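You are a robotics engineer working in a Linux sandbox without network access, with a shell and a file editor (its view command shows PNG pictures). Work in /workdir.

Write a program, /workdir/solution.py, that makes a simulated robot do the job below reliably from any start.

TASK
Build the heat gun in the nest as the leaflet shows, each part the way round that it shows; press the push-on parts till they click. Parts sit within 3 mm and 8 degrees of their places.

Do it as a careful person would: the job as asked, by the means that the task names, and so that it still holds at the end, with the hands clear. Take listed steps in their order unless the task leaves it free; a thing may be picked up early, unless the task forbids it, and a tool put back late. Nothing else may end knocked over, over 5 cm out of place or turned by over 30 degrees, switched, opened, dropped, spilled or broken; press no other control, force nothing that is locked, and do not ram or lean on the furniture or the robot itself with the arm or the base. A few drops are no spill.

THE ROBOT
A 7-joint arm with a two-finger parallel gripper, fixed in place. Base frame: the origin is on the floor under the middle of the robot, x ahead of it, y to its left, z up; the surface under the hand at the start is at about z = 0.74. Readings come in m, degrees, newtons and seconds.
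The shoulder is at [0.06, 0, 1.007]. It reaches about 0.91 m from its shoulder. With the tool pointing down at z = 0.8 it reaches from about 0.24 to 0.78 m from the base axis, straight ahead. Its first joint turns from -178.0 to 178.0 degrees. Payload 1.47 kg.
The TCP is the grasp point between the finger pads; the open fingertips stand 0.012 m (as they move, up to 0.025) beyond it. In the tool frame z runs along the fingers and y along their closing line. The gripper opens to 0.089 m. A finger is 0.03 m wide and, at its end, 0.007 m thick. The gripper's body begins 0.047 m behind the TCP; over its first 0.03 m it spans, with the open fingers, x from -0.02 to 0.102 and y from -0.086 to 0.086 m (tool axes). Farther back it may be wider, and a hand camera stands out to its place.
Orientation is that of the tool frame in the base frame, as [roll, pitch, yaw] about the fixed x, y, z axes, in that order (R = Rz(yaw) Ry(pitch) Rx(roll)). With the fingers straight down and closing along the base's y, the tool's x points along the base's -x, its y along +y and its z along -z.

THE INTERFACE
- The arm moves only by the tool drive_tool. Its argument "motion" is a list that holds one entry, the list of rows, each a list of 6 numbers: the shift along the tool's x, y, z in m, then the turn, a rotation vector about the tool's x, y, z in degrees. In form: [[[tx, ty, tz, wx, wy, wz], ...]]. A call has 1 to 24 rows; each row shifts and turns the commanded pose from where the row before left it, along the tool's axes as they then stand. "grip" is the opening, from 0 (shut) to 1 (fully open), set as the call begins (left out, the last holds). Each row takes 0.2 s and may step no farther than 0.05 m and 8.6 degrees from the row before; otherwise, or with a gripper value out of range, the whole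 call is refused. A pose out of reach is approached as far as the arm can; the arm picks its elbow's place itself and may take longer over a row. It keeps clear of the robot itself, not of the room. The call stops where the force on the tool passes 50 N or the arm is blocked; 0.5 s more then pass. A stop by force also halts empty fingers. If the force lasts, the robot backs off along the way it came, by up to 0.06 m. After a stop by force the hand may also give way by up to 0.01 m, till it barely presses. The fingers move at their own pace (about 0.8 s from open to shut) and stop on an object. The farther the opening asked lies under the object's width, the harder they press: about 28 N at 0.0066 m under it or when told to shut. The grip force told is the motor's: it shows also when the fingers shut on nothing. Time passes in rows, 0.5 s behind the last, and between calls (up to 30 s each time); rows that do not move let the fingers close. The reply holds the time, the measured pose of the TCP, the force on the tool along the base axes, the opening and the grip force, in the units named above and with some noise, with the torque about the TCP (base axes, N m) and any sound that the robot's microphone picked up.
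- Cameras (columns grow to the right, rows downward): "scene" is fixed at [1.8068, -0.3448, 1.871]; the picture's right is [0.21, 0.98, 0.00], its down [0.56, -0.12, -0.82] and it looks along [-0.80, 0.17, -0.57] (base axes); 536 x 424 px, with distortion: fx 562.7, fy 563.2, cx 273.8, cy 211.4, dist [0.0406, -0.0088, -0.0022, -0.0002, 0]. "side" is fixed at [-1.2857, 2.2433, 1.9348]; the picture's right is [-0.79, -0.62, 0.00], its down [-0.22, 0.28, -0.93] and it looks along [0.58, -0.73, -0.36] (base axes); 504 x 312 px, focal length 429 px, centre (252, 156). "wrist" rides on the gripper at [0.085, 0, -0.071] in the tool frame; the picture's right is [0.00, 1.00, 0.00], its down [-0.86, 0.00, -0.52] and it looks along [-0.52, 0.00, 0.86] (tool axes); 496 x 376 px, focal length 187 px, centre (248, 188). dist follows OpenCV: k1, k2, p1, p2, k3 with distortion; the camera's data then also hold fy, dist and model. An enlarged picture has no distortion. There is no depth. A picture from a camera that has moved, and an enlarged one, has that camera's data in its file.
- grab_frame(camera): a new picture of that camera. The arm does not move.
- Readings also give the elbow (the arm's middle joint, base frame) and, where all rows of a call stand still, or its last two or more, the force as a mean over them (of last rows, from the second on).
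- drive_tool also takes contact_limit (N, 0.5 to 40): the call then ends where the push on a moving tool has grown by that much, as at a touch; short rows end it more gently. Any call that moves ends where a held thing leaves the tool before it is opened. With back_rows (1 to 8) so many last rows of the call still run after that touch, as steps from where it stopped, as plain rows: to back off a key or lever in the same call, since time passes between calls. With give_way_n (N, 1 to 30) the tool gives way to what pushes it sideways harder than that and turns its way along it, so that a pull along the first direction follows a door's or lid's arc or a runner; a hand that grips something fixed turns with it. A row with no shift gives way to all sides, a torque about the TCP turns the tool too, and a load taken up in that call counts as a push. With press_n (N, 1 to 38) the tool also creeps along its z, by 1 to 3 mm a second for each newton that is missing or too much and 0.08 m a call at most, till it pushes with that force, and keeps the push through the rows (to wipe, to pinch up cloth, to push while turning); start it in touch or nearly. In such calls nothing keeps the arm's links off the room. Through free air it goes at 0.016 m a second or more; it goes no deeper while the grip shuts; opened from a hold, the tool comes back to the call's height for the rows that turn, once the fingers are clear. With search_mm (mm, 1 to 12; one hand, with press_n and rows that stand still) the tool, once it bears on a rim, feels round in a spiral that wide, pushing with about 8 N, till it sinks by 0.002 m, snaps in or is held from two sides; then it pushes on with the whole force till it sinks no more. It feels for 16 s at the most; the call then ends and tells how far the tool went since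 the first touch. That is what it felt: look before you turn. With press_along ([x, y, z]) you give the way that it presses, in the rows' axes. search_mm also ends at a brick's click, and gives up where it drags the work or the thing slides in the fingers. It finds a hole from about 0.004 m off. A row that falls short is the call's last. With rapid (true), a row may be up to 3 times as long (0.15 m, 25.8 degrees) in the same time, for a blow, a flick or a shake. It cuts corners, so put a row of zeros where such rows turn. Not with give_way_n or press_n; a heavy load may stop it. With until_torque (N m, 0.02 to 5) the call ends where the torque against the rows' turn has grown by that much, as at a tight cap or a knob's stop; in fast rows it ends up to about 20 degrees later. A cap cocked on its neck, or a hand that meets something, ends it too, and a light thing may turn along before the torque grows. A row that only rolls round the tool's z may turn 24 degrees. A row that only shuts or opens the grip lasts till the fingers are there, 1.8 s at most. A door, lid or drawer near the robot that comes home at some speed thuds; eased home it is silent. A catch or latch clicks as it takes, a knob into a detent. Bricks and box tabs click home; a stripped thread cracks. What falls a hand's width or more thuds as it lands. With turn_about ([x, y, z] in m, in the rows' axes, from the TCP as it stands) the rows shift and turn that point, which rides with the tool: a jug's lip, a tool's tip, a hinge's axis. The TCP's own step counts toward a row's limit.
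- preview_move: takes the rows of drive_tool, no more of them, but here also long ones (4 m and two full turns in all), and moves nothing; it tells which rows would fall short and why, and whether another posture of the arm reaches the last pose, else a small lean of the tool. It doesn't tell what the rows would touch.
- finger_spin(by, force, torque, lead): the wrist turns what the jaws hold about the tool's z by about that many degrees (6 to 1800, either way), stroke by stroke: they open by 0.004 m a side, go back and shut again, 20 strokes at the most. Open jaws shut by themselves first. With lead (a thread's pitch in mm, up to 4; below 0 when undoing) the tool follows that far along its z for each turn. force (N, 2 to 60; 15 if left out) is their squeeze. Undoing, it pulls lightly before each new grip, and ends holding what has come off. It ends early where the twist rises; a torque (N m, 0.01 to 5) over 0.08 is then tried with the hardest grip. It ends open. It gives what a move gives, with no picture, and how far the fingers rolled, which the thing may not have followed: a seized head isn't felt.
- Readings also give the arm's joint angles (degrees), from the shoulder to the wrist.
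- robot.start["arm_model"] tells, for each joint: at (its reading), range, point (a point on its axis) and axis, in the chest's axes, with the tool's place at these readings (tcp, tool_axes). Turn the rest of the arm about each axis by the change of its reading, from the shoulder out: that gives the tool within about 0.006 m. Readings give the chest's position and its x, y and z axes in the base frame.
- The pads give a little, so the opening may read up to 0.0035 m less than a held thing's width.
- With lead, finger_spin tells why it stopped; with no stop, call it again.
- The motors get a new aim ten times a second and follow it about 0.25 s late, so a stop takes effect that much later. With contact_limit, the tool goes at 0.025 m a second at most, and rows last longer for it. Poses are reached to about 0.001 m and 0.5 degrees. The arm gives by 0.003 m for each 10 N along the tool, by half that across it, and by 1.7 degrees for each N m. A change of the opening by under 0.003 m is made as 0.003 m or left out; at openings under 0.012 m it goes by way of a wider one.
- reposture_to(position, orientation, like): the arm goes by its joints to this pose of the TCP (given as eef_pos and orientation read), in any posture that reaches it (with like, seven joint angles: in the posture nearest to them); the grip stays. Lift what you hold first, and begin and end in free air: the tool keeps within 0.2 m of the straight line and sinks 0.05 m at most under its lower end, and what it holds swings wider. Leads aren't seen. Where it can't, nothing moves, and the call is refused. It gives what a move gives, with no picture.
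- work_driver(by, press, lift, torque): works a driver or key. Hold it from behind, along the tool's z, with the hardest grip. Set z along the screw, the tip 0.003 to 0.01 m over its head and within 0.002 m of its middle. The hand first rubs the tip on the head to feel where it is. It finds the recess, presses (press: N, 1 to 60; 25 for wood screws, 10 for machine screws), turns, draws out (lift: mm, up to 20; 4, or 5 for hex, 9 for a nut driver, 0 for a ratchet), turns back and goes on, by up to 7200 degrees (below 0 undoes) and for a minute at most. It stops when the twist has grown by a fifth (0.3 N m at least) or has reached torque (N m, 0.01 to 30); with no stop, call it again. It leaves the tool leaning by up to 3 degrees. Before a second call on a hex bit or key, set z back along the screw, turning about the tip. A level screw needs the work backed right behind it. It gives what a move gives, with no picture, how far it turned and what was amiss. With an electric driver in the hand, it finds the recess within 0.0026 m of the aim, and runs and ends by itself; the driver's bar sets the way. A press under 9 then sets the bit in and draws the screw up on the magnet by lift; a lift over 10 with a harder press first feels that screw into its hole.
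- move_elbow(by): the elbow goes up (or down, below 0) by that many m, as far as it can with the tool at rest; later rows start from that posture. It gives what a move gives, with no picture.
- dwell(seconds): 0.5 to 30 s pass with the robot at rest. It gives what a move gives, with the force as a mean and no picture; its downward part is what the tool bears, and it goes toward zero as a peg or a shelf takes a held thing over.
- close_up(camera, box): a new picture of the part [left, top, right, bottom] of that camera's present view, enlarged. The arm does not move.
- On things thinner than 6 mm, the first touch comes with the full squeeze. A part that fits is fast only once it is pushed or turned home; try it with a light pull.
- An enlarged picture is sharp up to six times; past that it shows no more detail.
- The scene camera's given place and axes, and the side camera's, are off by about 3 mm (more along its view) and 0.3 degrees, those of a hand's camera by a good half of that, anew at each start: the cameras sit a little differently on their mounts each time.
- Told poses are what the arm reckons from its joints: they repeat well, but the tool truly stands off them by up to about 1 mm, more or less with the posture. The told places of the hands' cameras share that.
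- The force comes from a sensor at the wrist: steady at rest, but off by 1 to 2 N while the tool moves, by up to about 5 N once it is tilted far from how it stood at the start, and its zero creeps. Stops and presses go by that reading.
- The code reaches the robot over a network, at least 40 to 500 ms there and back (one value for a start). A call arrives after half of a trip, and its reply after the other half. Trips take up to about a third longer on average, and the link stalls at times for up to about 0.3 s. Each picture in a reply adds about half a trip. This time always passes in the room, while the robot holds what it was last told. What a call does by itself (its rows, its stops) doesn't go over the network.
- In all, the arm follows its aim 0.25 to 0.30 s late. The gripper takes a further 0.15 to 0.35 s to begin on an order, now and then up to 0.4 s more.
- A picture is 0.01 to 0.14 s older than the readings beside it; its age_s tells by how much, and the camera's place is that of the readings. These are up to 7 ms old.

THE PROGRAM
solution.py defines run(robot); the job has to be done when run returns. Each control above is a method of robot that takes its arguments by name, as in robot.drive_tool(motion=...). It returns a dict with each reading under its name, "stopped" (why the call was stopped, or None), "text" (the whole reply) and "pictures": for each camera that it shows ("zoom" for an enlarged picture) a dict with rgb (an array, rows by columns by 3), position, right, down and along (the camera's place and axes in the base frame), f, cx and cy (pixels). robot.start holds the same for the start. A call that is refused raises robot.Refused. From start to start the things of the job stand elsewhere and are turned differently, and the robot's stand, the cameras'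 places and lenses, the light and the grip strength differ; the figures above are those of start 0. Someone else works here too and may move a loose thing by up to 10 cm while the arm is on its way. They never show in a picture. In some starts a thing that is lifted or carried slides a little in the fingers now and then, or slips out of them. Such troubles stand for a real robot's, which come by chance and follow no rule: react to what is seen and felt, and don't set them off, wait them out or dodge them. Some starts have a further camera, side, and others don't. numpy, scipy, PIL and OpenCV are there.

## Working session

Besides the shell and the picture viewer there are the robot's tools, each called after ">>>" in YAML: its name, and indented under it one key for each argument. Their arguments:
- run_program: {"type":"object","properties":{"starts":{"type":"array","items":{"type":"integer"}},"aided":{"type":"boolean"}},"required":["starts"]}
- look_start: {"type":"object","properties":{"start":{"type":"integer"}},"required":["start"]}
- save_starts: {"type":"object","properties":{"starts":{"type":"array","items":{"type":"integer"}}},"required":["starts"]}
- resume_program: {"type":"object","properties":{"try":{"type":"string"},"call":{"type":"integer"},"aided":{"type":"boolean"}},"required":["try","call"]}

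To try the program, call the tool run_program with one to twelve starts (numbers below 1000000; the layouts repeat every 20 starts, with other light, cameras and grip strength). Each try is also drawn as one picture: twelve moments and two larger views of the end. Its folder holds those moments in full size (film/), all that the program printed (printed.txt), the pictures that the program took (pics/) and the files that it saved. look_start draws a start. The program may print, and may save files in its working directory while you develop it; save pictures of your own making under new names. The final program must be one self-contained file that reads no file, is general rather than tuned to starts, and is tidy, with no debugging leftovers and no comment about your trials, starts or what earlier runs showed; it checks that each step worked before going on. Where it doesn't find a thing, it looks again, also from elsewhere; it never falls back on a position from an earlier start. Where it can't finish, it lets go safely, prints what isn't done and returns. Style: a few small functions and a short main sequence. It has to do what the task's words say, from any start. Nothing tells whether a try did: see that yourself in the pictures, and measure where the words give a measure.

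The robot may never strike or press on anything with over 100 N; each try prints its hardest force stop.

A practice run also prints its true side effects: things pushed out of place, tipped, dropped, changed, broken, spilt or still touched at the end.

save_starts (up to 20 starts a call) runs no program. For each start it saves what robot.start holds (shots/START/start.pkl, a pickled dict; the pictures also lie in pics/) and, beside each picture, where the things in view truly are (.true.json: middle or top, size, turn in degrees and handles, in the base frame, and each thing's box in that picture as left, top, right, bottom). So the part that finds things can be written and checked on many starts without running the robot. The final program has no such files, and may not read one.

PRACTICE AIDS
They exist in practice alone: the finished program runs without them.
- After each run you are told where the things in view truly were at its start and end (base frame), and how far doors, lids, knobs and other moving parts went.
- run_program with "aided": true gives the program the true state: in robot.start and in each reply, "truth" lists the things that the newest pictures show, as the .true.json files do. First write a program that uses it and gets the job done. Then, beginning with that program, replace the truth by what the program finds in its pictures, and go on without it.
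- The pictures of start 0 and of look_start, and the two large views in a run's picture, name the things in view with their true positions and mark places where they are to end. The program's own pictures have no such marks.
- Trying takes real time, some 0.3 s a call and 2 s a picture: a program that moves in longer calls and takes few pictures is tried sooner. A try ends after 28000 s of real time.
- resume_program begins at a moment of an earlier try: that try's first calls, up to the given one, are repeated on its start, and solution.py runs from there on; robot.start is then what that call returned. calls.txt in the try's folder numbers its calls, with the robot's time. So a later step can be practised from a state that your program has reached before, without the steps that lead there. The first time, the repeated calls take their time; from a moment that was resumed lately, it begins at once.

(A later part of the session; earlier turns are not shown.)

```bash
cd /workdir && cat src/c_vision.py src/d_planning.py
```

```text
# ---------------------------------------------------------------- vision

FLAT = (5, 5, 0, 0, 0, 5)
GROUND = pose(-500, -1000) @ np.diag([2, 2, 1, 1])
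LEAST_SHARE = {"plain": 0.15, "dark": 0.4, "green": 0.3, "blue": 0.05, "red": 0.4, "brown": 0.04, "yellow": 0.4}


def chroma(rgb):
    level = np.log(cv2.GaussianBlur(rgb.astype(np.float32), (0, 0), 1) + 4)
    return level[..., ::2] - level[..., 1:2]


def sample(image, uv, mode=cv2.INTER_LINEAR):
    """The image's values at a 2-D array of pixel positions."""
    return cv2.remap(image, uv.astype(np.float32), None, mode)


def camera_pose(picture):
    T = np.eye(4)
    T[:3] = np.transpose([picture["right"], picture["down"], picture["along"], np.multiply(picture["position"], 1000)])
    return pose(*unpose(T))


class View:
    """A wrist picture with its camera's pose, the fingers that show in it and its edges."""

    def __init__(self, picture, mount, wood, fingers):
        self.rgb, self.wood, self.fingers = picture["rgb"], wood, fingers
        self.f, self.centre = picture["f"], np.array([picture["cx"], picture["cy"]]) - 0.5
        self.camera = camera_pose(picture) @ mount
        image = cv2.GaussianBlur(self.rgb.astype(np.float32), (0, 0), 1.0)
        self.gx, self.gy = (cv2.Sobel(image, cv2.CV_32F, i, 1 - i, scale=1 / 8) for i in (1, 0))
        self.level = cv2.GaussianBlur(image, (0, 0), 2.0) + 25
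        self.grain = float(np.median(norm((self.gx / self.level)[::4, ::4], axis=2))) + 0.001

    @property
    def eye(self):
        return self.camera[:3, 3]

    def project(self, points):
        q = apply(inv(self.camera), points)
        return self.f * q[..., :2] / np.maximum(q[..., 2:], 1) + self.centre

    def inside(self, uv, margin=3):
        return ((uv > margin) & (uv < np.array(self.rgb.shape[1::-1]) - margin)).all(-1)

    def tint(self, colour):
        """The pixels of a colour; "table" for the table's own, "plain" for other greys and whites."""
        off = chroma(self.rgb) - self.wood
        red, blue = off[..., 0] + 0.05, off[..., 1] - 0.13
        table = norm(off, axis=2) < 0.05
        plain = ~table & (np.abs(red) < 0.2) & (np.abs(blue + 0.05) < 0.3)
        light = (self.level[..., 1] - 25) / np.percentile(self.rgb[..., 1], 90)
        smooth = norm(np.hypot(self.gx, self.gy) / self.level, axis=2) < 0.04 + 3 * self.grain
        return {"table": table & smooth & (light > 0.3), "plain": plain, "dark": (light < np.where(table, 0.3, 0.55)) & (np.abs(red) < 0.35),
                "green": (red < -0.35) & (blue < -0.2),
                "blue": blue > 0.25, "red": red > 0.45, "brown": red > 0.3, "yellow": (blue < -0.6) & (red > -0.05) & (red < 0.45)}[colour].astype(np.float32)

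    def silhouette(self, shape, T):
        mask = np.zeros(self.rgb.shape[:2], np.uint8)
        for solid in placed(T, *shape.solids):
            uv = np.clip(self.project(solid), -9000, 9000).round().astype(np.int32)
            if (apply(inv(self.camera), solid)[:, 2] > 0).any():
                cv2.fillConvexPoly(mask, cv2.convexHull(uv), 1)
        return mask

    def seen(self, shape, T, others=(), most=900):
        """The shape's edge points that show in this picture, and their edges' normals there."""
        p, t = shape.outline(apply(inv(T), self.eye))
        p, t = apply(T, p), t @ T[:3, :3].T
        keep = np.flatnonzero(self.inside(self.project(p)))
        keep = keep[::len(keep) // most + 1]
        for other, U in [self.fingers, *[entry for entry in others if entry[0] is not shape], (shape, T)]:
            if len(keep):
                keep = keep[~other.hides(apply(inv(U), p[keep]), apply(inv(U), self.eye))]
        p, t = p[keep], t[keep]
        return p, unit(self.project(p + 0.1 * t) - self.project(p))[:, ::-1] * [1, -1]

    def shows(self, shape, T):
        return self.inside(self.project(apply(T, shape.edges[::9, 0]))).any()

    def edge_offsets(self, uv, normal, sigma):
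        """How far along each normal the picture's nearest edge lies (pixels), and how sure that is."""
        steps = np.arange(-int(2.5 * sigma) - 2, int(2.5 * sigma) + 3.0)
        line = uv[:, None] + steps[:, None] * normal[:, None]
        level = np.maximum(sample(self.level, uv[:, None]), 25)
        gx, gy = sample(self.gx, line) / level, sample(self.gy, line) / level
        nx, ny = normal[:, 0, None, None], normal[:, 1, None, None]
        g = np.maximum(norm(gx * nx + gy * ny, axis=2) - norm(gx * ny - gy * nx, axis=2), 0)
        left, mid, right = g[:, :-2], g[:, 1:-1], g[:, 2:]
        peak = (mid > left) & (mid >= right)
        at = steps[1:-1] + peak * 0.5 * (right - left) / np.maximum(2 * mid - left - right, 1e-9)
        w = peak * mid ** 2 / (mid ** 2 + (4 * self.grain) ** 2) * np.sqrt(mid / (mid + 0.03)) * np.exp(-0.5 * (at / sigma) ** 2)
        total = w.sum(1)
        return (w * at).sum(1) / (total + 1e-9), total / (total + 0.15)

    def edge_maps(self, spread):
        """For eight directions of the normal, how near a good edge each pixel is."""
        maps, size = [], 2 * int(spread) + 1
        table = cv2.GaussianBlur(cv2.medianBlur(self.tint("table"), 5), (0, 0), 1.5)
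        gx, gy = self.gx / self.level, self.gy / self.level
        tx, ty = (cv2.Sobel(table, cv2.CV_32F, i, 1 - i, scale=1 / 8) for i in (1, 0))
        for a in np.arange(8) * np.pi / 8:
            g = np.maximum(norm(gx * np.cos(a) + gy * np.sin(a), axis=2) - 2 * norm(gx * np.sin(a) - gy * np.cos(a), axis=2), 0)
            border = np.maximum(np.abs(tx * np.cos(a) + ty * np.sin(a)) - 2 * np.abs(tx * np.sin(a) - ty * np.cos(a)), 0)
            g = (g ** 2 / (g ** 2 + (4 * self.grain) ** 2 + 0.015 ** 2) + 3 * border).astype(np.float32)
            maps.append(cv2.blur(cv2.dilate(g, np.ones((size, size))), (size, size)))
        return np.array(maps)


def edge_equations(view, shape, T, reach, others, *frames):
    """Normal equations for small motions of the shape in the given frames, and how well each edge point is matched."""
    p, normal = view.seen(shape, T, others)
    if len(p) < 3:
        return np.zeros((6 * len(frames),) * 2), np.zeros(6 * len(frames)), np.zeros(len(p))
    q = apply(inv(view.camera), p)
    offset, weight = view.edge_offsets(view.project(p), normal, np.clip(reach * view.f / np.median(q[:, 2]), 0.8, 30))
    push = np.c_[normal, -(normal * q[:, :2]).sum(1) / q[:, 2]] @ view.camera[:3, :3].T
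    J = np.hstack([np.c_[push @ F[:3, :3], np.radians(np.cross(p - F[:3, 3], push)) @ F[:3, :3]] for F in frames])
    weighted = J.T * weight / (0.3 + reach) ** 2
    return weighted @ J, weighted @ (offset * q[:, 2] / view.f), weight


def reaches(first):
    """Shrinking distances within which an edge is looked for."""
    return [*np.geomspace(first, 0.15, 4 + int(2.5 * np.log(first / 0.15))), 0.15]


def fit(shape, T, views, slack=FLAT, reach=2, others=(), axes=np.eye(4)):
    """Moves the shape onto the edges in the views, by about `slack` along and about the axes. Gives the pose and a score."""
    stiffness, moved = (np.array(slack) + 1e-4) ** -2, np.zeros(6)
    for reach in reaches(reach):
        frame = pose(*apply(T, shape.centre), *unpose(axes)[3:])
        H, b, weights = np.diag(stiffness), -stiffness * moved, []
        for view in views:
            dH, db, weight = edge_equations(view, shape, T, reach, others, frame)
            depth = np.r_[0.008 * apply(inv(frame), view.eye), 0, 0, 0]
            trust = inv(np.eye(6) + dH @ (np.outer(depth, depth) + np.diag([0.1] * 3 + [5 / shape.radius] * 3) ** 2))
            H, b, weights = H + trust @ dH, b + trust @ db, np.r_[weights, weight]
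        step = np.linalg.solve(H, b)
        T, moved = frame @ pose(*step) @ inv(frame) @ T, moved + step
    return T, weights.sum() / (len(weights) + 5)


def locate(shape, T, views, slack, loose, others, axes):
    """Like fit, but takes a pose within the `loose` slack instead if that suits the views clearly better."""
    best, top = fit(shape, T, views, slack, 1.5, others, axes)
    for reach in 2.5, 6:
        U, score = fit(shape, T, views, loose, reach, others, axes)
        if score > top + 0.04:
            best, top = U, score
    return best, top


def match(view, shape, T, others):
    """How much of the shape's edges the view bears out."""
    weights = edge_equations(view, shape, T, 0.2, others, T)[2]
    return weights.sum() / (len(weights) + 5)


def calibrate(shape, T, views, finger_views):
    """Finds how the camera truly sits on the hand, from views of one fixed thing and of the fingers."""
    stiffness, moved, mount = np.array([5, 5, 10, .05, .05, 5, 2, 2, 2, .2, .2, .2]) ** -2, np.zeros(12), pose()
    for reach in reaches(3) + [0.15] * 2:
        H, b = np.diag(stiffness), -stiffness * moved
        for view in views:
            dH, db, _ = edge_equations(view, shape, T, reach, (), T, view.camera)
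            H, b = H + dH, b + db
        for view in finger_views:
            dH, db, _ = edge_equations(view, *view.fingers, reach, (), view.camera)
            H[6:, 6:], b[6:] = H[6:, 6:] + dH, b[6:] + db
        step = np.linalg.solve(H, b)
        T, mount, moved = T @ pose(*step[:6]), mount @ pose(*-step[6:]), moved + step
        for view in views + finger_views:
            view.camera = view.camera @ pose(*-step[6:])
    return T, mount


def lying_poses(thing, rests, spot):
    """The thing on a surface point, in each of these rests and turned every way that looks different."""
    for rest in rests:
        upright = abs(rest[2, 2]) > 0.99
        rest = pose(*-apply(rest, thing.shape.centre)[:2]) @ rest
        step = 15 if upright and thing.turns == ROUND else min(7.5, 750 / thing.shape.radius)
        for yaw in np.arange(0, 360 / thing.turns if upright else 360, step):
            yield pose(*spot, rz=yaw) @ rest


def search(thing, view, poses, radius, others=()):
    """The best fit of a thing in a view, from any of these poses shifted by up to `radius`. Gives the pose and a score."""
    shape, pitch = thing.shape, max(1.5, min(7, thing.shape.radius / 20), radius / 40)
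    steps = np.arange(-radius, radius + pitch, pitch)
    shifts = grid(steps, steps)
    shifts = shifts[norm(shifts, axis=1) <= radius]
    maps = view.edge_maps(0.5 * pitch * view.f / norm(view.eye - poses[0][:3, 3]))
    tint, ranked = view.tint(thing.colour), []
    inner = np.concatenate([0.6 * s.mean(0) + 0.4 * s[::len(s) // 4] for s in shape.solids])
    inner = inner[::len(inner) // 30 + 1]
    for T in poses:
        p, normal = view.seen(shape, T, most=250)
        p, bins = p[::len(p) // 70 + 1], np.round(np.arctan2(normal[:, 1], normal[:, 0]) * 8 / np.pi).astype(int)[::len(p) // 70 + 1] % 8
        edges = sum(sample(maps[k], view.project(p[bins == k, None] + shifts), cv2.INTER_NEAREST).sum(0) for k in set(bins))
        colour = sample(tint, view.project(apply(T, inner)[:, None] + shifts), cv2.INTER_NEAREST).mean(0)
        merit = edges / (len(p) + 5) * np.minimum(1, 0.3 + 2.5 * colour)
        ranked.append((merit.max(), pose(*shifts[merit.argmax()]) @ T, colour[merit.argmax()]))
    ranked.sort(key=lambda entry: -entry[0])
    fits = [fit(shape, T, [view], FLAT, 0.8 * pitch, others) for _, T, colour in ranked[:5] if colour > 0.03]
    fits = [(T, score) for T, score in fits if colour_share(thing, T, view) > LEAST_SHARE[thing.colour]]
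    return max(fits, key=lambda found: found[1], default=(None, 0))


def colour_share(thing, T, view):
    """How much of the thing's silhouette has its main colour."""
    mask = view.silhouette(thing.shape, T) > view.silhouette(*view.fingers)
    return view.tint(thing.colour)[mask].sum() / (mask.sum() + 1)


def wood_colour(views):
    """The chroma of the table top: the commonest among the pale, warm pixels."""
    colours = np.concatenate([chroma(view.rgb)[::6, ::6][view.rgb[::6, ::6, 1] > 90] for view in views])
    colour = np.median(colours[colours[:, 0] > colours[:, 1] + 0.08], axis=0)
    for radius in 0.1, 0.05, 0.03:
        colour = np.median(colours[norm(colours - colour, axis=1) < radius], axis=0)
    return colour


def grown(mask, radius):
    """A mask of ground cells, widened by a radius, or narrowed if that is negative."""
    if radius < 0:
        return ~grown(~mask, -radius)
    return cv2.distanceTransform((~mask).astype(np.uint8), cv2.DIST_L2, 5) * GROUND[0, 0] <= radius


def ground(views, level, known, colour=None):
    """The ground cells that any view shows, past the known things, in a colour or at all."""
    cells = False
    for view in views:
        hidden = sum(view.silhouette(*entry) for entry in [*known, view.fingers])
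        rim = 2 * int(5 * view.f / (view.eye[2] - level)) + 3
        shown = (cv2.dilate(hidden, np.ones((rim, rim))) == 0) * (view.tint(colour) if colour else np.float32(1))
        lens = np.c_[view.f * np.eye(3, 2), np.r_[view.centre, 1]]
        to_pixels = lens @ (inv(view.camera) @ pose(z=level) @ GROUND)[:3, [0, 1, 3]]
        cells |= cv2.warpPerspective(shown, to_pixels, (800, 1000), flags=cv2.INTER_LINEAR | cv2.WARP_INVERSE_MAP) > 0.7
    return cells


def table_top(views, level):
    """The ground cells within the table's outline."""
    bare = grown(grown(ground(views, level, [], "table"), -15), 15)
    return cv2.fillConvexPoly(np.zeros(bare.shape, np.uint8), cv2.convexHull(cv2.findNonZero(bare.astype(np.uint8))), 1) > 0


def unknown_cells(views, level, known):
    """The ground cells, amid the bare table, that something unknown covers in all views."""
    bare = grown(grown(ground(views, level, known, "table"), -6), 6)
    return grown(grown(bare, 70), -74) & ground(views, level, known) & ~bare


def patches(cells, level):
    """The middles and radii of the solid patches among some ground cells, the largest first."""
    count, labels = cv2.connectedComponents(grown(grown(cells, -5), 5).astype(np.uint8))
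    found = [apply(pose(z=level) @ GROUND, np.c_[np.argwhere(labels == i)[:, ::-1], np.zeros((labels == i).sum())]) for i in range(1, count)]
    return [(p.mean(0), norm(p - p.mean(0), axis=1).max()) for p in sorted(found, key=len, reverse=True) if len(p) > 25]


# ---------------------------------------------------------------- planning

DOWN = pose(rx=180)
MARGINS = np.array([0.5, 1, 2, 4, 7])
Move = namedtuple("Move", "merit source grasp width spread goal short")


def skeleton(solid, step):
    """Points along a convex solid's edges."""
    return np.r_[solid, [edge[0] for edge in hull_edges(ConvexHull(solid), step)]]


FINGER = np.concatenate([skeleton(solid, step) for solid, step in zip(finger_solids(0)[::2], (3, 2.2, 4, 9))]) - finger_tip(0) * Z
BODY = np.r_[grid(np.linspace(-22, 22, 7), np.linspace(-52, 52, 11), (-44,)),
             skeleton(np.r_[box(-22, 22, -52, 52, -50, -44), box(-36, 36, -58, 58, -120, -110)], 20),
             skeleton(lathe((48, -110), (52, -290), sides=8), 30), skeleton(box(68, 112, -20, 20, -108, -58), 12),
             skeleton(box(30, 80, -9, 9, -125, -85), 20)]


def hand(gap):
    """Points on the hand at an opening, in the tool's frame."""
    return np.concatenate([*paired(FINGER + [0, gap / 2, finger_tip(gap)]), BODY])


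def open_gap(width, spread):
    return max(width + 2 * spread, 12.6)


class Relief:
    """A height map of the things around a place, in layers that are widened by each of MARGINS."""
    CELL, SIZE = 0.5, 1200

    def __init__(self, place, floor, things):
        self.corner = place[:2] - self.CELL * self.SIZE / 2
        height, layers = np.full((self.SIZE, self.SIZE), floor, np.float32), []
        for shape, T in things:
            for solid, planes in zip(placed(T, *shape.solids), shape.faces):
                self.add(height, solid, planes @ inv(T))
        for cells in np.diff(np.r_[0, MARGINS]) / self.CELL:
            height = cv2.dilate(height, cv2.getStructuringElement(cv2.MORPH_ELLIPSE, (2 * int(cells) + 1,) * 2))
            layers.append(height)
        self.layers = np.array(layers)

    def add(self, height, solid, planes):
        cells = np.clip((solid[:, :2] - self.corner) / self.CELL + 0.5, 0, self.SIZE - 1).astype(int)
        (i0, j0), (i1, j1) = cells.min(0), cells.max(0) + 1
        x, y = self.corner[0] + self.CELL * np.arange(i0, i1)[:, None], self.corner[1] + self.CELL * np.arange(j0, j1)
        top, bottom = np.inf, -np.inf
        for a, b, c, d in planes:
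            if c > -1e-4:
                top = np.minimum(top, -(a * x + b * y + d) / max(c, 1e-4))
            else:
                bottom = np.maximum(bottom, -(a * x + b * y + d) / c)
        height[i0:i1, j0:j1] = np.maximum(height[i0:i1, j0:j1], np.where(top >= bottom, top, 0))

    def overlap(self, tool, points, shifts=np.zeros((1, 3))):
        """How deep the tool's points sink into each layer (columns), for each shift along the tool's axes (rows)."""
        points, shifts = apply(tool, points), shifts @ tool[:3, :3].T
        points = points[points[:, 2] + shifts[:, 2].min() < self.layers[-1, ::4, ::4].max() + 5]
        if not len(points):
            return np.full((len(shifts), len(MARGINS)), -5.0)
        cells = ((points[:, 1::-1] - self.corner[::-1]) / self.CELL).astype(np.float32) + (shifts[:, None, 1::-1] / self.CELL).astype(np.float32)
        heights = [(sample(layer, cells, cv2.INTER_NEAREST) - points[:, 2].astype(np.float32)).max(1) for layer in self.layers]
        return np.transpose(heights) - shifts[:, 2:]


def posture(tool, shoulder):
    """The tool's lean (two rotation-vector parts) and its twist, both seen from the shoulder's bearing."""
    local = pose(rz=-bearing(tool[:3, 3] - shoulder)) @ tool @ DOWN
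    lean = swing(Z, local[:3, 2])
    return np.r_[unpose(lean)[3:5], bearing((inv(lean) @ local)[:3, 0])]


def from_posture(place, lean_and_twist, shoulder):
    rx, ry, twist = lean_and_twist
    return pose(*place, rz=bearing(place - shoulder)) @ pose(rx=rx, ry=ry) @ pose(rz=twist) @ DOWN


def strain(tool, shoulder):
    """How awkward a tool pose is for the arm; infinite if it is out of reach or the wrist would flip there."""
    along, flange = tool[:3, 2], apply(tool, [0, 0, -247]) - shoulder
    out = unit(flange * [1, 1, 0])
    ahead = unit(out - (out @ along) * along)
    wrist = flange - 76 * ahead
    stretch = norm(wrist)
    if along[2] > -0.42 or stretch > 635 or wrist @ out < 85:
        return np.inf
    pitch = np.arcsin(wrist[2] / stretch) - np.arccos((351 ** 2 + stretch ** 2 - 298 ** 2) / (2 * 351 * stretch)) - 0.22
    bend = (np.cos(pitch) * out + np.sin(pitch) * Z) @ ahead
    sideways, outward, twist = posture(tool, shoulder)
    if bend < 0.12 or abs(twist) > 168 - 0.9 * abs(sideways):
        return np.inf
    return 0.06 * np.hypot(sideways, outward) + 0.003 * abs(twist) + 0.03 * max(0, stretch - 600) + 4 * max(0, 0.45 - bend)


def pinches(part, width, turned, patch):
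    """The shifts that bring a tool, turned like this, over a hold's faces, and how well each would hold."""
    points, centre, tip = apply(inv(turned), patch), apply(inv(turned), part.shape.centre), finger_tip(width)
    x, z = points[:, 0], points[:, 2]
    reach = (np.ptp(x) + 22) // 4
    shifts = grid(x.mean() + 2 * np.arange(-reach, reach + 1), (0,), z.min() - tip + np.r_[5:18:1.0, 18:32:2.0])
    across, behind = 15 - np.abs(x - shifts[:, :1]), tip - 1.5 + shifts[:, 2:] - z
    depth = np.minimum(np.minimum(across, behind), np.minimum(37 - behind, (across + behind - 2) * 0.7))
    touch = (depth > 0.3) / np.maximum((depth > 0.3).sum(1, keepdims=True), 1)
    middle = touch @ points
    span = np.sqrt(12 * np.maximum(touch @ (points ** 2).sum(1) - (middle ** 2).sum(1), 0))
    quality = (np.minimum(depth.max(1), 10) + 0.3 * np.minimum(span, 22)
               - 0.04 * norm(middle - centre, axis=1) - 0.03 * np.abs(middle[:, 0] - shifts[:, 0]))
    return shifts[depth.max(1) > 3], quality[depth.max(1) > 3]


def pick_cost(relief, tool, width, shifts):
    """For each shift, the cost of closing the fingers there, and how far they can stand off the part before."""
    shut, spreads = relief.overlap(tool, hand(width), shifts), np.array([6, 2.5])
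    costs = np.array([np.where(np.maximum(shut, relief.overlap(tool, hand(open_gap(width, spread)), shifts)) < -1.2,
                               5 / MARGINS + 3 / spread, np.inf).min(1) for spread in spreads])
    return costs.min(0), spreads[costs.argmin(0)]


def release_cost(relief, tool, width, shifts, path, drop):
    """For each shift, the cost of coming in by the path and letting go at most `drop` higher, and how much higher."""
    states = [(tool, open_gap(width, 2)), (tool, width), *[(pose(*offset) @ tool, width) for offset in path]]
    short = np.maximum(np.max([relief.overlap(T, hand(gap), shifts) for T, gap in states], axis=0) + 0.8, 0)
    costs = np.where(short <= drop, 0.7 * short + 2.5 / MARGINS, np.inf)
    return costs.min(1), short[np.arange(len(short)), costs.argmin(1)]


def plan_move(part, goals, here, there, shoulder, path=(), drop=0):
    """The best grasp that takes a part from where it is to one of the goals, given the reliefs at both ends."""
    def options(poses, tool):
        costs = [(strain(T @ tool, shoulder) + 8 * abs(T[2] @ tool[:, 1]), i) for i, T in enumerate(poses)
                 if T[2] @ tool[:, 2] < -0.42 and abs(T[2] @ tool[:, 1]) < 0.3]
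        return [(cost, poses[i]) for cost, i in sorted(costs) if cost < np.inf]

    own, best = Relief(part.centre, 0, [(part.shape, part.pose)]), Move(-np.inf, *[None] * 6)
    sources, ways = [part.pose @ T for T in part.alike], []
    for (width, frame, patch), tilt, flip in product(part.holds, range(0, 360, 10), (0, 180)):
        turned = frame @ pose(ry=tilt) @ pose(rz=flip)
        middle = turned @ pose(*apply(inv(turned) @ frame, patch.mean(0)))
        ends = options(goals, middle)
        starts = ends and options(sources, middle)
        if starts:
            ways.append((starts[0][0] + ends[0][0], width, turned, apply(frame, patch), starts, ends))
    for rank, (_, width, turned, patch, starts, ends) in enumerate(sorted(ways, key=lambda way: way[0])):
        if best.width and rank > 30:
            break
        shifts, quality = pinches(part, width, turned, patch)
        for (end, goal), (start, source) in product(ends[:3], starts[::len(starts) // 13 + 1]):
            keep = np.flatnonzero(quality - start - end - 2 > best.merit)
            if len(keep):
                keep = keep[own.overlap(source @ turned, hand(width + 3), shifts[keep])[:, 0] < -0.8]
            if len(keep):
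                cost, short = release_cost(there, goal @ turned, width, shifts[keep], path, drop)
                merit = quality[keep] - start - end - cost
                good = merit - 1.5 > best.merit
                keep, merit, short = keep[good], merit[good], short[good]
            if len(keep):
                cost, spread = pick_cost(here, source @ turned, width, shifts[keep])
                i = np.argmax(merit - cost)
                move = Move(merit[i] - cost[i], source, turned @ pose(*shifts[keep[i]]), width, spread[i], goal, short[i])
                if move.merit > best.merit and max(strain(pose(z=z) @ T @ move.grasp, shoulder) for T in (source, goal) for z in (0, 110)) < np.inf:
                    best = move
    return best if best.width else None
```

```bash
cd /workdir && cat src/e_arm.py src/f_finding.py
```

```text
# ---------------------------------------------------------------- the arm

CAMERA = np.array([85, 0, -72])
FULL_GAP = 88.8


class Trouble(Exception):
    """A step did not go as planned."""


class Lost(Trouble):
    """A thing is not where it was thought to be."""

    def __init__(self, thing):
        super().__init__(f"the {thing.name} is not where it was")
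        self.thing = thing


def between(a, b, step):
    """Poses on the straight way from a to b, b included."""
    move = unpose(inv(a) @ b)
    count = int(max(norm(move[:3]) / step, norm(move[3:]) / 7.5)) + 1
    return [a @ pose(*move * (i + 1) / count) for i in range(count)]


class Arm:
    """The robot's controls in terms of poses. `load` is the part in the fingers and `held` its pose in the tool's frame."""

    def __init__(self, robot):
        self.robot, self.reply, self.lens = robot, robot.start, robot.start["pictures"]["wrist"]
        self.shoulder = np.multiply(robot.start["chest position"], 1000) + 60 * X
        self.aim, self.camera = self.tool, inv(self.tool) @ camera_pose(self.lens)
        self.mount, self.wood, self.load, self.held, self.clicked = pose(), None, None, pose(), False

    @property
    def tool(self):
        turn = Rotation.from_euler("xyz", self.reply["orientation"], degrees=True)
        return pose(*np.multiply(self.reply["eef_pos"], 1000), *turn.as_rotvec(degrees=True))

    @property
    def gap(self):
        return 1000 * self.reply["finger_gap"]

    @property
    def force(self):
        return np.array(self.reply["contact_force"])

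    def twist_posture(self):
        """The present posture, its twist counted the way round that the wrist is wound."""
        rx, ry, twist = posture(self.tool, self.shoulder)
        wound = abs(twist) > 140 and twist * self.reply["joint angles"][6] > 0
        return np.array([rx, ry, twist - 360 * np.sign(twist) * wound])

    def drive(self, poses, **options):
        """One call through the poses. The commanded pose is tracked, and drawn toward the measured one."""
        way = [self.aim, *poses]
        rows = [(unpose(inv(a) @ b) / [1000, 1000, 1000, 1, 1, 1]).tolist() for a, b in zip(way, way[1:])]
        self.reply = self.robot.drive_tool(motion=[rows], **options)
        self.clicked |= "click" in self.reply["text"] or "snap" in self.reply["text"]
        off = unpose(inv(way[-1]) @ self.tool)
        if self.reply["stopped"] or norm(self.force) < 4:
            self.aim = way[-1] @ pose(*off * (1 if self.reply["stopped"] or norm(off) > 2 else 0.35))
        else:
            self.aim = way[-1]
        if self.load and "left the tool" in self.reply["text"]:
            raise Lost(self.load)
        return not self.reply["stopped"] and not ("out of reach" in self.reply["text"] and norm(off) > 3)

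    def follow(self, poses, **options):
        """Drives the tool through the poses; False if it was stopped on the way."""
        return all(self.drive(poses[i:i + 24], **options) for i in range(0, len(poses), 24))

    def line(self, goal, step=40, **options):
        return self.follow(between(self.aim, goal, step), **options)

    def settle(self, goal, way):
        """Goes to a pose, and comes in again while the tool stands too far off it across the way."""
        self.line(goal, 3)
        for side in X, Y, -X, -Y:
            if norm(np.cross(apply(goal, 25 * Z) - apply(self.tool, 25 * Z), way)) < 0.4:
                break
            self.follow([pose(*1.5 * np.cross(way, side + Z) - 1.5 * way) @ goal, pose(*-way) @ goal, goal])

    def press(self, way, force, **options):
        """Pushes along a direction with a force."""
        self.drive([self.aim] * 4, press_n=force, press_along=(way @ self.tool[:3, :3]).tolist(), **options)
        self.aim = self.tool

    def grip(self, gap):
        self.drive([self.aim], grip=min(1, float(gap) / FULL_GAP))

    def view(self, point=None, size=None):
        """A picture, enlarged to `size` around a point if one is given."""
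        frame, centre = np.array(self.lens["rgb"].shape[1::-1]), np.array([self.lens["cx"], self.lens["cy"]])
        half = frame / 2
        if point is not None:
            q = apply(inv(self.tool @ self.camera), point)
            half = half * np.clip(self.lens["f"] * size * norm(q) / q[2] ** 2 / frame[1], 1 / 6, 1)
            centre = centre + self.lens["f"] * q[:2] / q[2]
        centre = np.clip(centre, half, frame - half)
        picture = self.robot.close_up(camera="wrist", box=[*map(float, centre - half), *map(float, centre + half)])["pictures"]["zoom"]
        view = View(picture, self.mount, self.wood, (finger_shape(round(self.gap, 1)), camera_pose(picture) @ inv(self.camera)))
        return view


# ---------------------------------------------------------------- finding things

TILES = (310, 270), (530, 330), (760, 360)
HEADROOM = 108
SURE = 0.36


class Bench:
    """The table, what is known of the things on it, and the ways to look at them."""

    def __init__(self, arm):
        self.arm, self.table, self.top = arm, 740, None
        self.leaflet, self.nest, self.rack = fixtures()
        self.parts = gun_parts()
        self.things = {thing.name: thing for thing in [self.leaflet, self.nest, self.rack, *self.parts]}

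    def known(self, *but):
        """Shapes and poses of all that has been found."""
        if self.arm.load:
            self.arm.load.pose = self.arm.tool @ self.arm.held
        return [(thing.shape, thing.pose) for thing in self.things.values() if thing.pose is not None and thing not in but]

    def shift(self, thing, T):
        """Gives a thing a new pose; the parts that are seated on it follow."""
        for part in self.parts:
            if part.seated and part.base == thing.name:
                self.shift(part, T @ inv(thing.pose) @ part.pose)
        thing.pose = T

    def seat(self, part):
        """The part's place on its base, as that stands now."""
        base = self.things[part.base]
        return base.pose @ inv(base.seat) @ part.seat

    def relief(self, place, *but):
        return Relief(place, self.table, self.known(*but))

    def bulk(self):
        """Points on the hand and on what it holds, in the tool's frame."""
        load = [apply(self.arm.held, self.arm.load.shape.corners)] if self.arm.load else []
        return np.concatenate([hand(self.arm.gap), *load])

    def raised(self, tool):
        """The pose, lifted till it clears all that lies on the table."""
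        return pose(z=max(0, self.table + HEADROOM - apply(tool, self.bulk())[:, 2].min())) @ tool

    def leaflet_room(self, tool):
        if self.leaflet.pose is None:
            return np.inf
        planes = self.leaflet.shape.faces[-1] @ inv(self.leaflet.pose)
        return (apply(tool, self.bulk()) @ planes[:, :3].T + planes[:, 3]).max(1).min()

    def route(self, goal, farthest):
        """Poses that lead up, round the shoulder at no more than a distance, and down to the goal."""
        shoulder, ends = self.arm.shoulder, []
        for tool, lean_and_twist in (self.arm.tool, self.arm.twist_posture()), (goal, posture(goal, self.arm.shoulder)):
            arm = self.raised(tool)[:3, 3] - shoulder
            ends.append(np.r_[min(norm(arm[:2]), farthest), bearing(arm), arm[2], lean_and_twist])
        change = np.abs(ends[1] - ends[0])
        count = int(max(norm(change[:3] * [1, 10, 1]) / 36, (change[1] + norm(change[3:])) / 7.2)) + 2
        arc = [self.raised(from_posture(shoulder + apply(pose(rz=azimuth), [r, 0, z]), rest, shoulder))
               for r, azimuth, z, *rest in np.linspace(*ends, count)]
        keys = [self.arm.aim, self.raised(self.arm.aim), *arc, self.raised(goal), goal]
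        return [T for a, b in zip(keys, keys[1:]) for T in between(a, b, 40)]

    def travel(self, goal, gap=None):
        options = {"grip": min(1, float(gap) / FULL_GAP)} if gap else {}
        routes = [self.route(goal, farthest) for farthest in (900, 600, 520, 440)]
        if not self.arm.follow(max(routes, key=lambda route: min(25, *map(self.leaflet_room, route))), **options):
            raise Trouble("the arm was stopped on its way")

    def overlook(self, point, twists=(0, 60, -60, 120, -120), height=200):
        """Brings the camera over a point of the table."""
        def cost(tool):
            return strain(self.raised(tool), self.arm.shoulder) + max(0, 30 - self.leaflet_room(self.raised(tool)))
        tools = [from_posture(np.r_[point[:2], self.table], (0, lean, twist), self.arm.shoulder) for lean in (0, 15, -15, -30) for twist in twists]
        tools = [pose(*height * unit(Z - aslant * tool[:3, 2])) @ tool @ pose(*-CAMERA) for tool in tools for aslant in (0, 9)]
        self.travel(self.raised(min(tools, key=cost)), FULL_GAP)

    def scan(self, shift=0):
        """Wide views and enlarged tiles of the whole table."""
        views = []
        for azimuth in np.arange(90, -91, -30) * np.sign(bearing(self.arm.tool[:3, 3] - self.arm.shoulder) + 0.1) + shift:
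            station = pose(*self.arm.shoulder[:2], self.table, rz=azimuth)
            self.travel(station @ pose(580, 0, 430, ry=-25) @ DOWN @ pose(*-CAMERA), FULL_GAP)
            views.append([self.arm.view(), *[self.arm.view(apply(station, r * X), size) for r, size in TILES]])
        wide, tiles = [row[0] for row in views], [tile for row in views for tile in row[1:]]
        self.arm.wood = wood_colour(tiles)
        for view in wide + tiles:
            view.wood = self.arm.wood
        self.top = table_top(tiles, self.table)
        return wide, tiles

    def on_table(self, point, margin=0):
        column, row = np.clip(apply(inv(GROUND), point)[:2], 0, np.array(self.top.shape[::-1]) - 1).astype(int)
        return grown(self.top, -margin - 1)[row, column]

    def free_spots(self, part):
        """Places on the table with room around them, the handiest first."""
        taken = ~self.top.astype(bool) * np.uint8(1)
        for shape, T in self.known(part):
            cv2.fillConvexPoly(taken, cv2.convexHull(apply(inv(GROUND) @ T, shape.corners)[:, :2].astype(np.int32)), 1)
        room = cv2.distanceTransform(1 - taken, cv2.DIST_L2, 5)[::5, ::5].T.ravel() * GROUND[0, 0]
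        spots = apply(pose(z=self.table) @ GROUND, grid(range(0, taken.shape[1], 5), range(0, taken.shape[0], 5)))
        merit = (np.minimum(room, part.shape.radius + 60) - 0.15 * np.abs(norm((spots - self.arm.shoulder)[:, :2], axis=1) - 420)
                 - 0.03 * norm(spots - part.centre, axis=1))
        merit[room < 0.7 * part.shape.radius + 20] = -np.inf
        while merit.max() > -np.inf:
            yield spots[merit.argmax()]
            merit[norm(spots - spots[merit.argmax()], axis=1) < 100] = -np.inf

    def spots(self, views):
        """Where the views show something on the table that is not known yet."""
        return patches(unknown_cells(views, self.table, self.known()), self.table)

    def find_large(self, thing, wide, tiles):
        """Looks for a large thing around the patches of its colour."""
        found = []
        for spot, _ in patches(ground(tiles, self.table, self.known(), thing.colour) & self.top, self.table)[:4]:
            view = min(wide, key=lambda view: norm(view.eye - spot))
            T, _ = search(thing, view, list(lying_poses(thing, thing.rests[:1], spot)), 0.9 * thing.shape.radius, self.known())
            if T is not None and self.on_table(apply(T, thing.shape.centre)):
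                found.append(fit(thing.shape, T, [tile for tile in tiles if tile.shows(thing.shape, T)] or [view], FLAT, 5, self.known()))
        T, score = max(found, key=lambda entry: entry[1], default=(None, 0))
        thing.pose = T if score > SURE else None

    def find_rack(self, wide, tiles):
        """Looks for the rack with the parts that it holds."""
        load = [solid for name, place in RACK_PLACES.items() for solid in placed(place, *self.things[name].shape.solids)]
        full = Thing("full rack", "brown", Shape(self.rack.shape.solids[0], *load, bulk=self.rack.shape.solids[1:], step=2.5))
        self.find_large(full, wide, tiles)
        if full.pose is not None:
            self.rack.pose = full.pose
            for name, place in RACK_PLACES.items():
                self.things[name].pose = full.pose @ place

    def calibrate(self):
        """Measures the nest, the table's height and the camera's mount."""
        views, finger_views = [], []
        for twist in 120, 40, -40, -120:
            self.overlook(self.nest.centre, [twist], 230)
            views += [self.arm.view(apply(self.nest.pose, point), 130) for point in ([25, 0, -25], [139, 0, -25], [60, -155, -25])]
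            finger_views.append(self.arm.view(self.arm.tool[:3, 3], 90))
        self.nest.pose, self.arm.mount = calibrate(self.nest.shape, self.nest.pose, views, finger_views)
        self.table = self.nest.pose[2, 3] - NEST_HEIGHT

    def identify(self, spots, every_rest):
        """Looks closely at each spot and shares the spots out among the missing parts."""
        missing = [part for part in self.parts if part.pose is None]
        found = []
        for spot, radius in sorted(spots, key=lambda entry: bearing(entry[0])):
            self.overlook(spot)
            view = self.arm.view(spot, 2 * radius + 70)
            if any(norm(other - spot) < radius + 15 for other, _ in self.spots([view])):
                found.append([search(part, view, list(lying_poses(part, part.rests[:None if every_rest else 1], spot)), radius + 10, self.known())
                              for part in missing])
        if found:
            for i, j in zip(*linear_sum_assignment([[score ** 2 for _, score in row] for row in found], maximize=True)):
                if found[i][j][1] > SURE:
                    missing[j].pose = found[i][j][0]

    def find_again(self, part, hints):
        """Looks for a part near the poses where it was last known, and else all over the table."""
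        part.pose, part.seated = None, False
        for hint in hints:
            middle = apply(hint, part.shape.centre)
            self.overlook(middle, height=200 + part.shape.radius)
            close, wide = self.arm.view(middle, 2 * part.shape.radius + 70), self.arm.view(middle, 2 * part.shape.radius + 240)
            T, score = search(part, close, [about(middle, pose(rz=yaw)) @ hint for yaw in range(-30, 31, 6)], 25, self.known())
            if score > 1.3 * SURE:
                part.pose = T
            elif part.shape.radius > 100:
                self.find_large(part, [wide], [wide])
            else:
                self.identify(self.spots([wide]), every_rest=True)
            if part.pose is not None:
                return
        self.survey()

    def survey(self):
        """Finds whatever is missing, looking again from other places if need be."""
        for attempt, shift in enumerate((0, 15, -8)):
            wide, tiles = self.scan(shift)
            for thing in self.leaflet, self.nest, self.things["lower half"], self.things["upper half"]:
                if thing.pose is None:
                    self.find_large(thing, wide, tiles)
            if self.rack.pose is None:
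                self.find_rack(wide, tiles)
            if self.leaflet.pose is not None and self.nest.pose is not None:
                if np.allclose(self.arm.mount, pose()):
                    self.calibrate()
                self.identify(self.spots(tiles), every_rest=attempt > 0)
            missing = [name for name, thing in self.things.items() if thing.pose is None]
            if not missing:
                return
        raise Trouble("not found: " + ", ".join(missing))
```

```bash
cd /workdir && cat src/g_building.py; cat dev/lg dev/show.py dev/mk.py dev/ed.py dev/gv.py
```

```text
# ---------------------------------------------------------------- building

SEARCH = np.array([(0, 0), (0, 1), (1, 0), (-1, 0), (0, -1), (1.3, 1.3), (-1.3, 1.3), (-1.3, -1.3), (1.3, -1.3)])


def measure_hold(bench):
    """Measures how the load sits in the fingers."""
    arm, part, others = bench.arm, bench.arm.load, bench.known()
    view = arm.view(part.centre, 2 * part.shape.radius + 15)
    tool = view.fingers[1]
    T, score = locate(part.shape, tool @ arm.held, [view], (0.5, 0.2, 0.5, 0.5, 2, 0.5), (5, 0.3, 5, 1, 10, 1), others, tool)
    arm.held = inv(tool) @ T


def sight(bench, thing, goal, point, size, gap=None, sides=(0,)):
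    """Measures a thing from overhead, on the way to a pose of the load (or of the bare tool), and again from there."""
    arm, views = bench.arm, []
    for side in sides:
        tool = goal @ inv(arm.held)
        aside = bench.raised(pose(*side * tool[:3, 1] - 75 * unit(tool[:3, 0] * [1, 1, 0])) @ tool)
        bench.travel(aside if strain(aside, arm.shoulder) < np.inf and bench.leaflet_room(aside) > 15 else bench.raised(tool), gap)
        views.append(arm.view(point, size))
    if arm.load:
        measure_hold(bench)
    bench.travel(goal @ inv(arm.held))
    if len(sides) == 1:
        views.append(arm.view(point, size))
    slack, loose = ((1.5, 1.5, 1, 1, 1, 1), (5,) * 6) if thing.seated else ((3, 3, 1, 0.5, 0.5, 5), (8, 8, 1, 0.5, 0.5, 10))
    T, _ = locate(thing.shape, thing.pose, views, slack, loose, bench.known(), bench.nest.pose)
    if match(views[-1], thing.shape, T, bench.known()) < 0.8 * SURE:
        raise Lost(thing)
    return T


def take(bench, part, move):
    """Looks at the part once more, and takes it up as planned."""
    arm, part.pose = bench.arm, move.source
    gap = open_gap(move.width, move.spread)
    rise = apply(part.pose, part.shape.corners)[:, 2].max() - apply(part.pose @ move.grasp, hand(gap))[:, 2].min()
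    part.pose = sight(bench, part, pose(z=rise + 12) @ part.pose @ move.grasp, part.centre, 2 * part.shape.radius + 15, gap)
    tool = part.pose @ move.grasp
    arm.settle(pose(z=rise + 2) @ tool, Z)
    arm.line(tool, 3, contact_limit=6)
    if norm(arm.tool[:3, 3] - tool[:3, 3]) > 2.5:
        raise Trouble("the fingers met something")
    x, _, z, _, ry, _ = unpose(inv(arm.tool) @ tool)
    arm.grip(0)
    if not -4 < arm.gap - move.width < 1.5:
        raise Trouble("the grip missed")
    arm.load, arm.held = part, pose(x, 0, z, 0, ry, 0) @ inv(move.grasp)
    part.origin, part.seated = part.pose, False


def let_go(bench, width):
    arm, part = bench.arm, bench.arm.load
    part.pose, arm.load, arm.held = arm.tool @ arm.held, None, pose()
    arm.grip(open_gap(width, 2))


def lay_down(bench, part, move):
    """Stands the part on the table."""
    arm = bench.arm
    bench.travel(pose(z=20) @ move.goal @ inv(arm.held))
    measure_hold(bench)
    arm.line(pose(z=3) @ move.goal @ inv(arm.held), 4)
    arm.line(pose(z=-2) @ move.goal @ inv(arm.held), 0.7, contact_limit=2.5)
    let_go(bench, move.width)
    part.pose = move.goal


def way_in(bench, part):
    return bench.nest.pose[:3, :3] @ (-Z if part.push is None else part.push)


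def entry(bench, part, turn, back):
    """The tool's pose that holds the load so far before its seat."""
    return pose(*-back * way_in(bench, part)) @ bench.seat(part) @ turn @ inv(bench.arm.held)


def line_up(bench, part, turn):
    """Brings the load over the place where it enters, and measures its base and the hold there."""
    arm, base, way = bench.arm, bench.things[part.base], way_in(bench, part)
    above = pose(z=6 if way[2] < -0.5 else 45) @ entry(bench, part, turn, part.depth + 2) @ arm.held
    if part.base == "heater":
        seen = sight(bench, base, above, apply(base.pose, 105 * Z), 75, sides=(60, -60))
    else:
        seen = sight(bench, base, above, apply(bench.seat(part), part.shape.centre) + 12 * way, max(120 if part.push is None else 75, 2 * part.shape.radius))
    bench.shift(base, seen)
    measure_hold(bench)


def insert(bench, part, turn, short):
    """Lowers the load into its seat, to within `short`."""
    arm, way = bench.arm, way_in(bench, part)
    arm.settle(entry(bench, part, turn, part.depth + 2), way)
    arm.line(entry(bench, part, turn, short - 0.7), 1.5, contact_limit=5)
    if way @ (entry(bench, part, turn, 0) - arm.tool)[:3, 3] > short + 2.5 + 3 * (part.push is not None):
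        raise Trouble("it does not go in")


def follow_motor(bench):
    """Measures how far the motor, and with it the housing, has been pushed along."""
    motor = bench.things["motor"]
    view = bench.arm.view(motor.centre, 70)
    T, _ = locate(motor.shape, motor.pose, [view], (3, 1, 0.2, 0.1, 0.1, 1), (8, 1.5, 0.2, 0.1, 0.1, 2), bench.known(), bench.nest.pose)
    bench.shift(bench.things["lower half"], T @ inv(motor.pose) @ bench.things["lower half"].pose)


def thread_wheel(bench, wheel, turn):
    """Slides the wheel onto the shaft. The light housing gives way rather than pushes back, so the eye tells how far it is on."""
    arm, way = bench.arm, way_in(bench, wheel)
    for y, z in 0.7 * SEARCH[:7]:
        aside, lack = pose(*bench.nest.pose[:3, :3] @ [0, y, z + 0.3]), wheel.depth
        arm.settle(aside @ entry(bench, wheel, turn, lack + 1.5), way)
        for _ in range(5):
            arm.line(aside @ entry(bench, wheel, turn, max(lack - 5, 1)), 0.8, contact_limit=3)
            follow_motor(bench)
            lack = way @ (entry(bench, wheel, turn, 0) - arm.tool)[:3, 3]
            if lack < 3.5:
                return
            if lack > wheel.depth - 1.5:
                break
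        arm.line(aside @ entry(bench, wheel, turn, wheel.depth + 3), 2)
    raise Trouble("the wheel does not go on")


def squeeze_wheel(bench):
    """Presses the wheel home with one finger on its hub and the other behind the vane ring, then draws the housing back."""
    arm, housing, way = bench.arm, bench.things["lower half"], bench.nest.pose[:3, 0]
    tools = [bench.things["motor"].pose @ inv(bench.things["motor"].seat) @ pose(66, 0, 10.2, ry=-17) @ pose(rz=side) @ DOWN @ pose(z=-15.3)
             for side in (90, -90)]
    tool = min(tools, key=lambda tool: strain(tool, arm.shoulder))
    bench.travel(pose(z=25) @ tool, FULL_GAP)
    arm.line(tool, 2, contact_limit=4)
    arm.clicked = False
    arm.grip(0)
    for force in 4, 10, 18, 26, 34:
        if not arm.clicked:
            arm.press(way, force)
    arm.press(way, 1)
    arm.grip(FULL_GAP)


def true_up(bench):
    """Slides the housing back to its place in the nest if it has been pushed out of it."""
    arm, housing = bench.arm, bench.things["lower half"]
    grasp = min([pose(43, 0, -6, rz=side) @ DOWN @ pose(z=-finger_tip(58)) for side in (0, 180)], key=lambda T: strain(bench.nest.pose @ T, arm.shoulder))
    for _ in range(4):
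        bench.shift(housing, sight(bench, housing, pose(z=45) @ housing.pose @ grasp, apply(housing.pose, [70, -20, 0]), 170, 72))
        x, y, z, _, _, yaw = unpose(inv(bench.nest.pose) @ housing.pose)
        if max(abs(x), abs(y), abs(y + 3 * yaw), z - 1) < 1.5:
            return
        arm.line(housing.pose @ grasp, 4, contact_limit=6)
        arm.grip(55)
        arm.line(bench.nest.pose @ grasp, 1, contact_limit=8)
        arm.grip(66)
        bench.shift(housing, bench.nest.pose)
    raise Trouble("the housing does not sit in the nest")


def push_on(bench, part, turn):
    """Pushes the load on till it clicks."""
    arm, way = bench.arm, way_in(bench, part)
    arm.clicked = False
    insert(bench, part, turn, 0)
    for force in 10, 20, 30, 38:
        if not arm.clicked:
            arm.press(way, force)
    arm.press(way, 1)


def plan_seating(bench, part):
    goal, way = bench.seat(part), way_in(bench, part)
    path = [-back * way for back in (part.depth / 2, part.depth + 2)] if abs(way[2]) < 0.5 else []
    return plan_move(part, [goal @ T for T in part.alike], bench.relief(part.centre, part), bench.relief(goal[:3, 3], part),
                     bench.arm.shoulder, path, 6 * (part.push is None))


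def plan_turning(bench, part):
    """A move that lays the part on a free spot, as nearly the way up that it is built in as can be."""
    here = bench.relief(part.centre, part)
    for rest in sorted(part.rests, key=lambda rest: min(angle(rest[2, :3], (part.seat @ T)[2, :3]) for T in part.alike)):
        for spot in islice(bench.free_spots(part), 2):
            goals = [pose(*spot, rz=yaw) @ pose(*-apply(rest, part.shape.centre)[:2]) @ rest for yaw in range(0, 360, 30)]
            move = plan_move(part, goals, here, bench.relief(spot, part), bench.arm.shoulder)
            if move:
                return move
    raise Trouble(f"the {part.name} can't be taken up")


def check_seat(bench, part):
    T = sight(bench, part, pose(z=45) @ bench.arm.tool, part.centre, 2 * part.shape.radius + 15)


def recover(bench, part):
    """Frees the hand after a mishap, and finds the part again."""
    arm = bench.arm
    hints = [part.pose] if arm.load is None else [part.origin]
    arm.load, arm.held = None, pose()
    arm.line(bench.raised(arm.aim))
    bench.find_again(part, hints)


def fit_part(bench, part):
    for _ in range(4):
        try:
            move = plan_seating(bench, part)
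            if move is None:
                move = plan_turning(bench, part)
                take(bench, part, move)
                lay_down(bench, part, move)
                continue
            take(bench, part, move)
            turn = inv(bench.seat(part)) @ move.goal
            line_up(bench, part, turn)
            if part.name == "fan wheel":
                thread_wheel(bench, part, turn)
            elif part.push is not None:
                push_on(bench, part, turn)
            else:
                insert(bench, part, turn, move.short)
            let_go(bench, move.width)
            part.pose, part.seated = bench.seat(part), True
            if part.name == "fan wheel":
                squeeze_wheel(bench)
                true_up(bench)
            break
        except Lost as lost:
            if lost.thing is not part:
                raise
            recover(bench, part)
    check_seat(bench, part)
#!/bin/bash
# lg RUN [pattern] [width]: filtered log
grep -E "${2:-fit |plan |search|left the|==|!!|heard|thud|stopped|back |calib}" /workdir/runs/$1*/log.txt | sed -e 's/the force on the tool changed by as much as was.*/TOUCH/; s/ M\[[^]]*\] J\[[^]]*\]//' | cut -c1-${3:-190}
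"""show.py RUN n1 n2 ... [-c cols] [-s scale]: sheet of fit overlays (f123) or raw pictures (123)"""
import sys,cv2,pickle,numpy as np,glob
a=sys.argv[1:]; cols=3; sc=1
if '-c' in a: i=a.index('-c'); cols=int(a[i+1]); del a[i:i+2]
if '-s' in a: i=a.index('-s'); sc=float(a[i+1]); del a[i:i+2]
d=glob.glob(f'/workdir/runs/{a[0]}*')[0]; ims=[]
for n in a[1:]:
    im=cv2.imread(f'{d}/fit/{n[1:]}.png') if n[0]=='f' else np.ascontiguousarray(pickle.load(open(f'{d}/w/{n}.pkl','rb'))['rgb'][...,::-1])
    im=cv2.resize(im,None,fx=sc,fy=sc,interpolation=cv2.INTER_CUBIC if sc>1 else cv2.INTER_AREA)
    cv2.putText(im,n,(4,16),0,.55,(0,0,255),2); ims.append(im)
cols=min(cols,len(ims)); ims+=[ims[0]*0]*(-len(ims)%cols)
cv2.imwrite('/workdir/v/a.png',np.vstack([np.hstack(ims[i:i+cols]) for i in range(0,len(ims),cols)]))
"""concatenate src/*.py -> dev/gun.py"""
import glob
open('/workdir/dev/gun.py','w').write(''.join(open(f).read() for f in sorted(glob.glob('/workdir/src/*.py'))))
def sub(f,a,b,n=1):
    f='/workdir/'+f; s=open(f).read(); assert s.count(a)>=1,(f,a); assert n==0 or s.count(a)==n,(f,a,s.count(a)); open(f,'w').write(s.replace(a,b))
def cut(f,a,b,new):
    f='/workdir/'+f; s=open(f).read(); i=s.index(a); j=s.index(b,i) if b else len(s); open(f,'w').write(s[:i]+new+s[j:])
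import mk
from gun import *
import pickle,glob,time,tr
np.set_printoptions(precision=2,suppress=True,linewidth=170)
M15=pose(-.1,.22,2.43,.14,-.05,.04)
FS=finger_shape(88.8)
def load(pat,mount=np.eye(4),wood=(0.1,-0.2)):
    vs=[]
    for f in sorted(glob.glob('/workdir/'+pat)):
        p=pickle.load(open(f,'rb')); T=p['tool'].copy()
        if abs(T[2,3])<10: T[:3,3]*=1000
        v=View(p,p.get('mount',mount),np.array(p.get('wood',wood)),(finger_shape(p['gap']) if 'gap' in p else FS,T)); v.name=f; v.tool=T; vs.append(v)
    return vs
def draw(v,items,sc=1,others=(),gamma=1):
    im=cv2.resize(np.ascontiguousarray(v.rgb[...,::-1]),None,fx=sc,fy=sc,interpolation=cv2.INTER_CUBIC)
    if gamma!=1: im=(255*(im/255.)**gamma).astype('uint8')
    for s,T in items:
        if T is None: continue
        p,n=v.seen(s,T,others)
        if len(p)<3: continue
        o,w=v.edge_offsets(v.project(p),n,max(.8,.15*v.f/norm(v.eye-p.mean(0))))
        for u,ww in zip(v.project(p),w):
            cv2.circle(im,tuple((((u+.5)*sc-.5)*16).astype(int)),12,(255,255,0) if ww>.4 else (255,0,255),-1,cv2.LINE_AA,4)
    return im
def sheet(ims,n,out='/workdir/v/a.png'):
    ims=list(ims); ims+=[ims[0]*0]*(-len(ims)%n)
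    cv2.imwrite(out,np.vstack([np.hstack(ims[i:i+n]) for i in range(0,len(ims),n)]))
NAMES={'lower half':'lower housing half','heater':'heater cartridge','motor':'fan motor','switch':'trigger switch','board':'speed board','cutout':'ceramic cutout','inlet':'mains inlet','capacitor':'block capacitor','upper half':'upper housing half','nozzle':'spot nozzle','knob':'heat knob'}
WOOD={0:(.07,-.16),2:(.075,-.11),5:(.12,-.2),13:(.11,-.2),19:(.135,-.28),6:(.093,-.2)}
things={t.name:t for t in [*fixtures(),*gun_parts()]}
def ld(run,n):
    d=pickle.load(open(glob.glob(f'/workdir/runs/{run}*/w/{n}.pkl')[0],'rb')); c=d['camera']
    v=View(dict(rgb=d['rgb'],f=d['f'],cx=d['centre'][0]+.5,cy=d['centre'][1]+.5,right=c[:3,0],down=c[:3,1],along=c[:3,2],position=c[:3,3]/1000),pose(),d['wood'],(finger_shape(round(d['gap'],1)),d['tool'])); v.d=d
    v.others=[(things[n].shape,T) for n,T in d['poses'].items() if T is not None]; return v
def delta(shape,T0,T,ax=np.eye(4)):
    F=pose(*apply(T0,shape.centre),*unpose(ax)[3:]); return unpose(inv(F)@T@inv(T0)@F)
```

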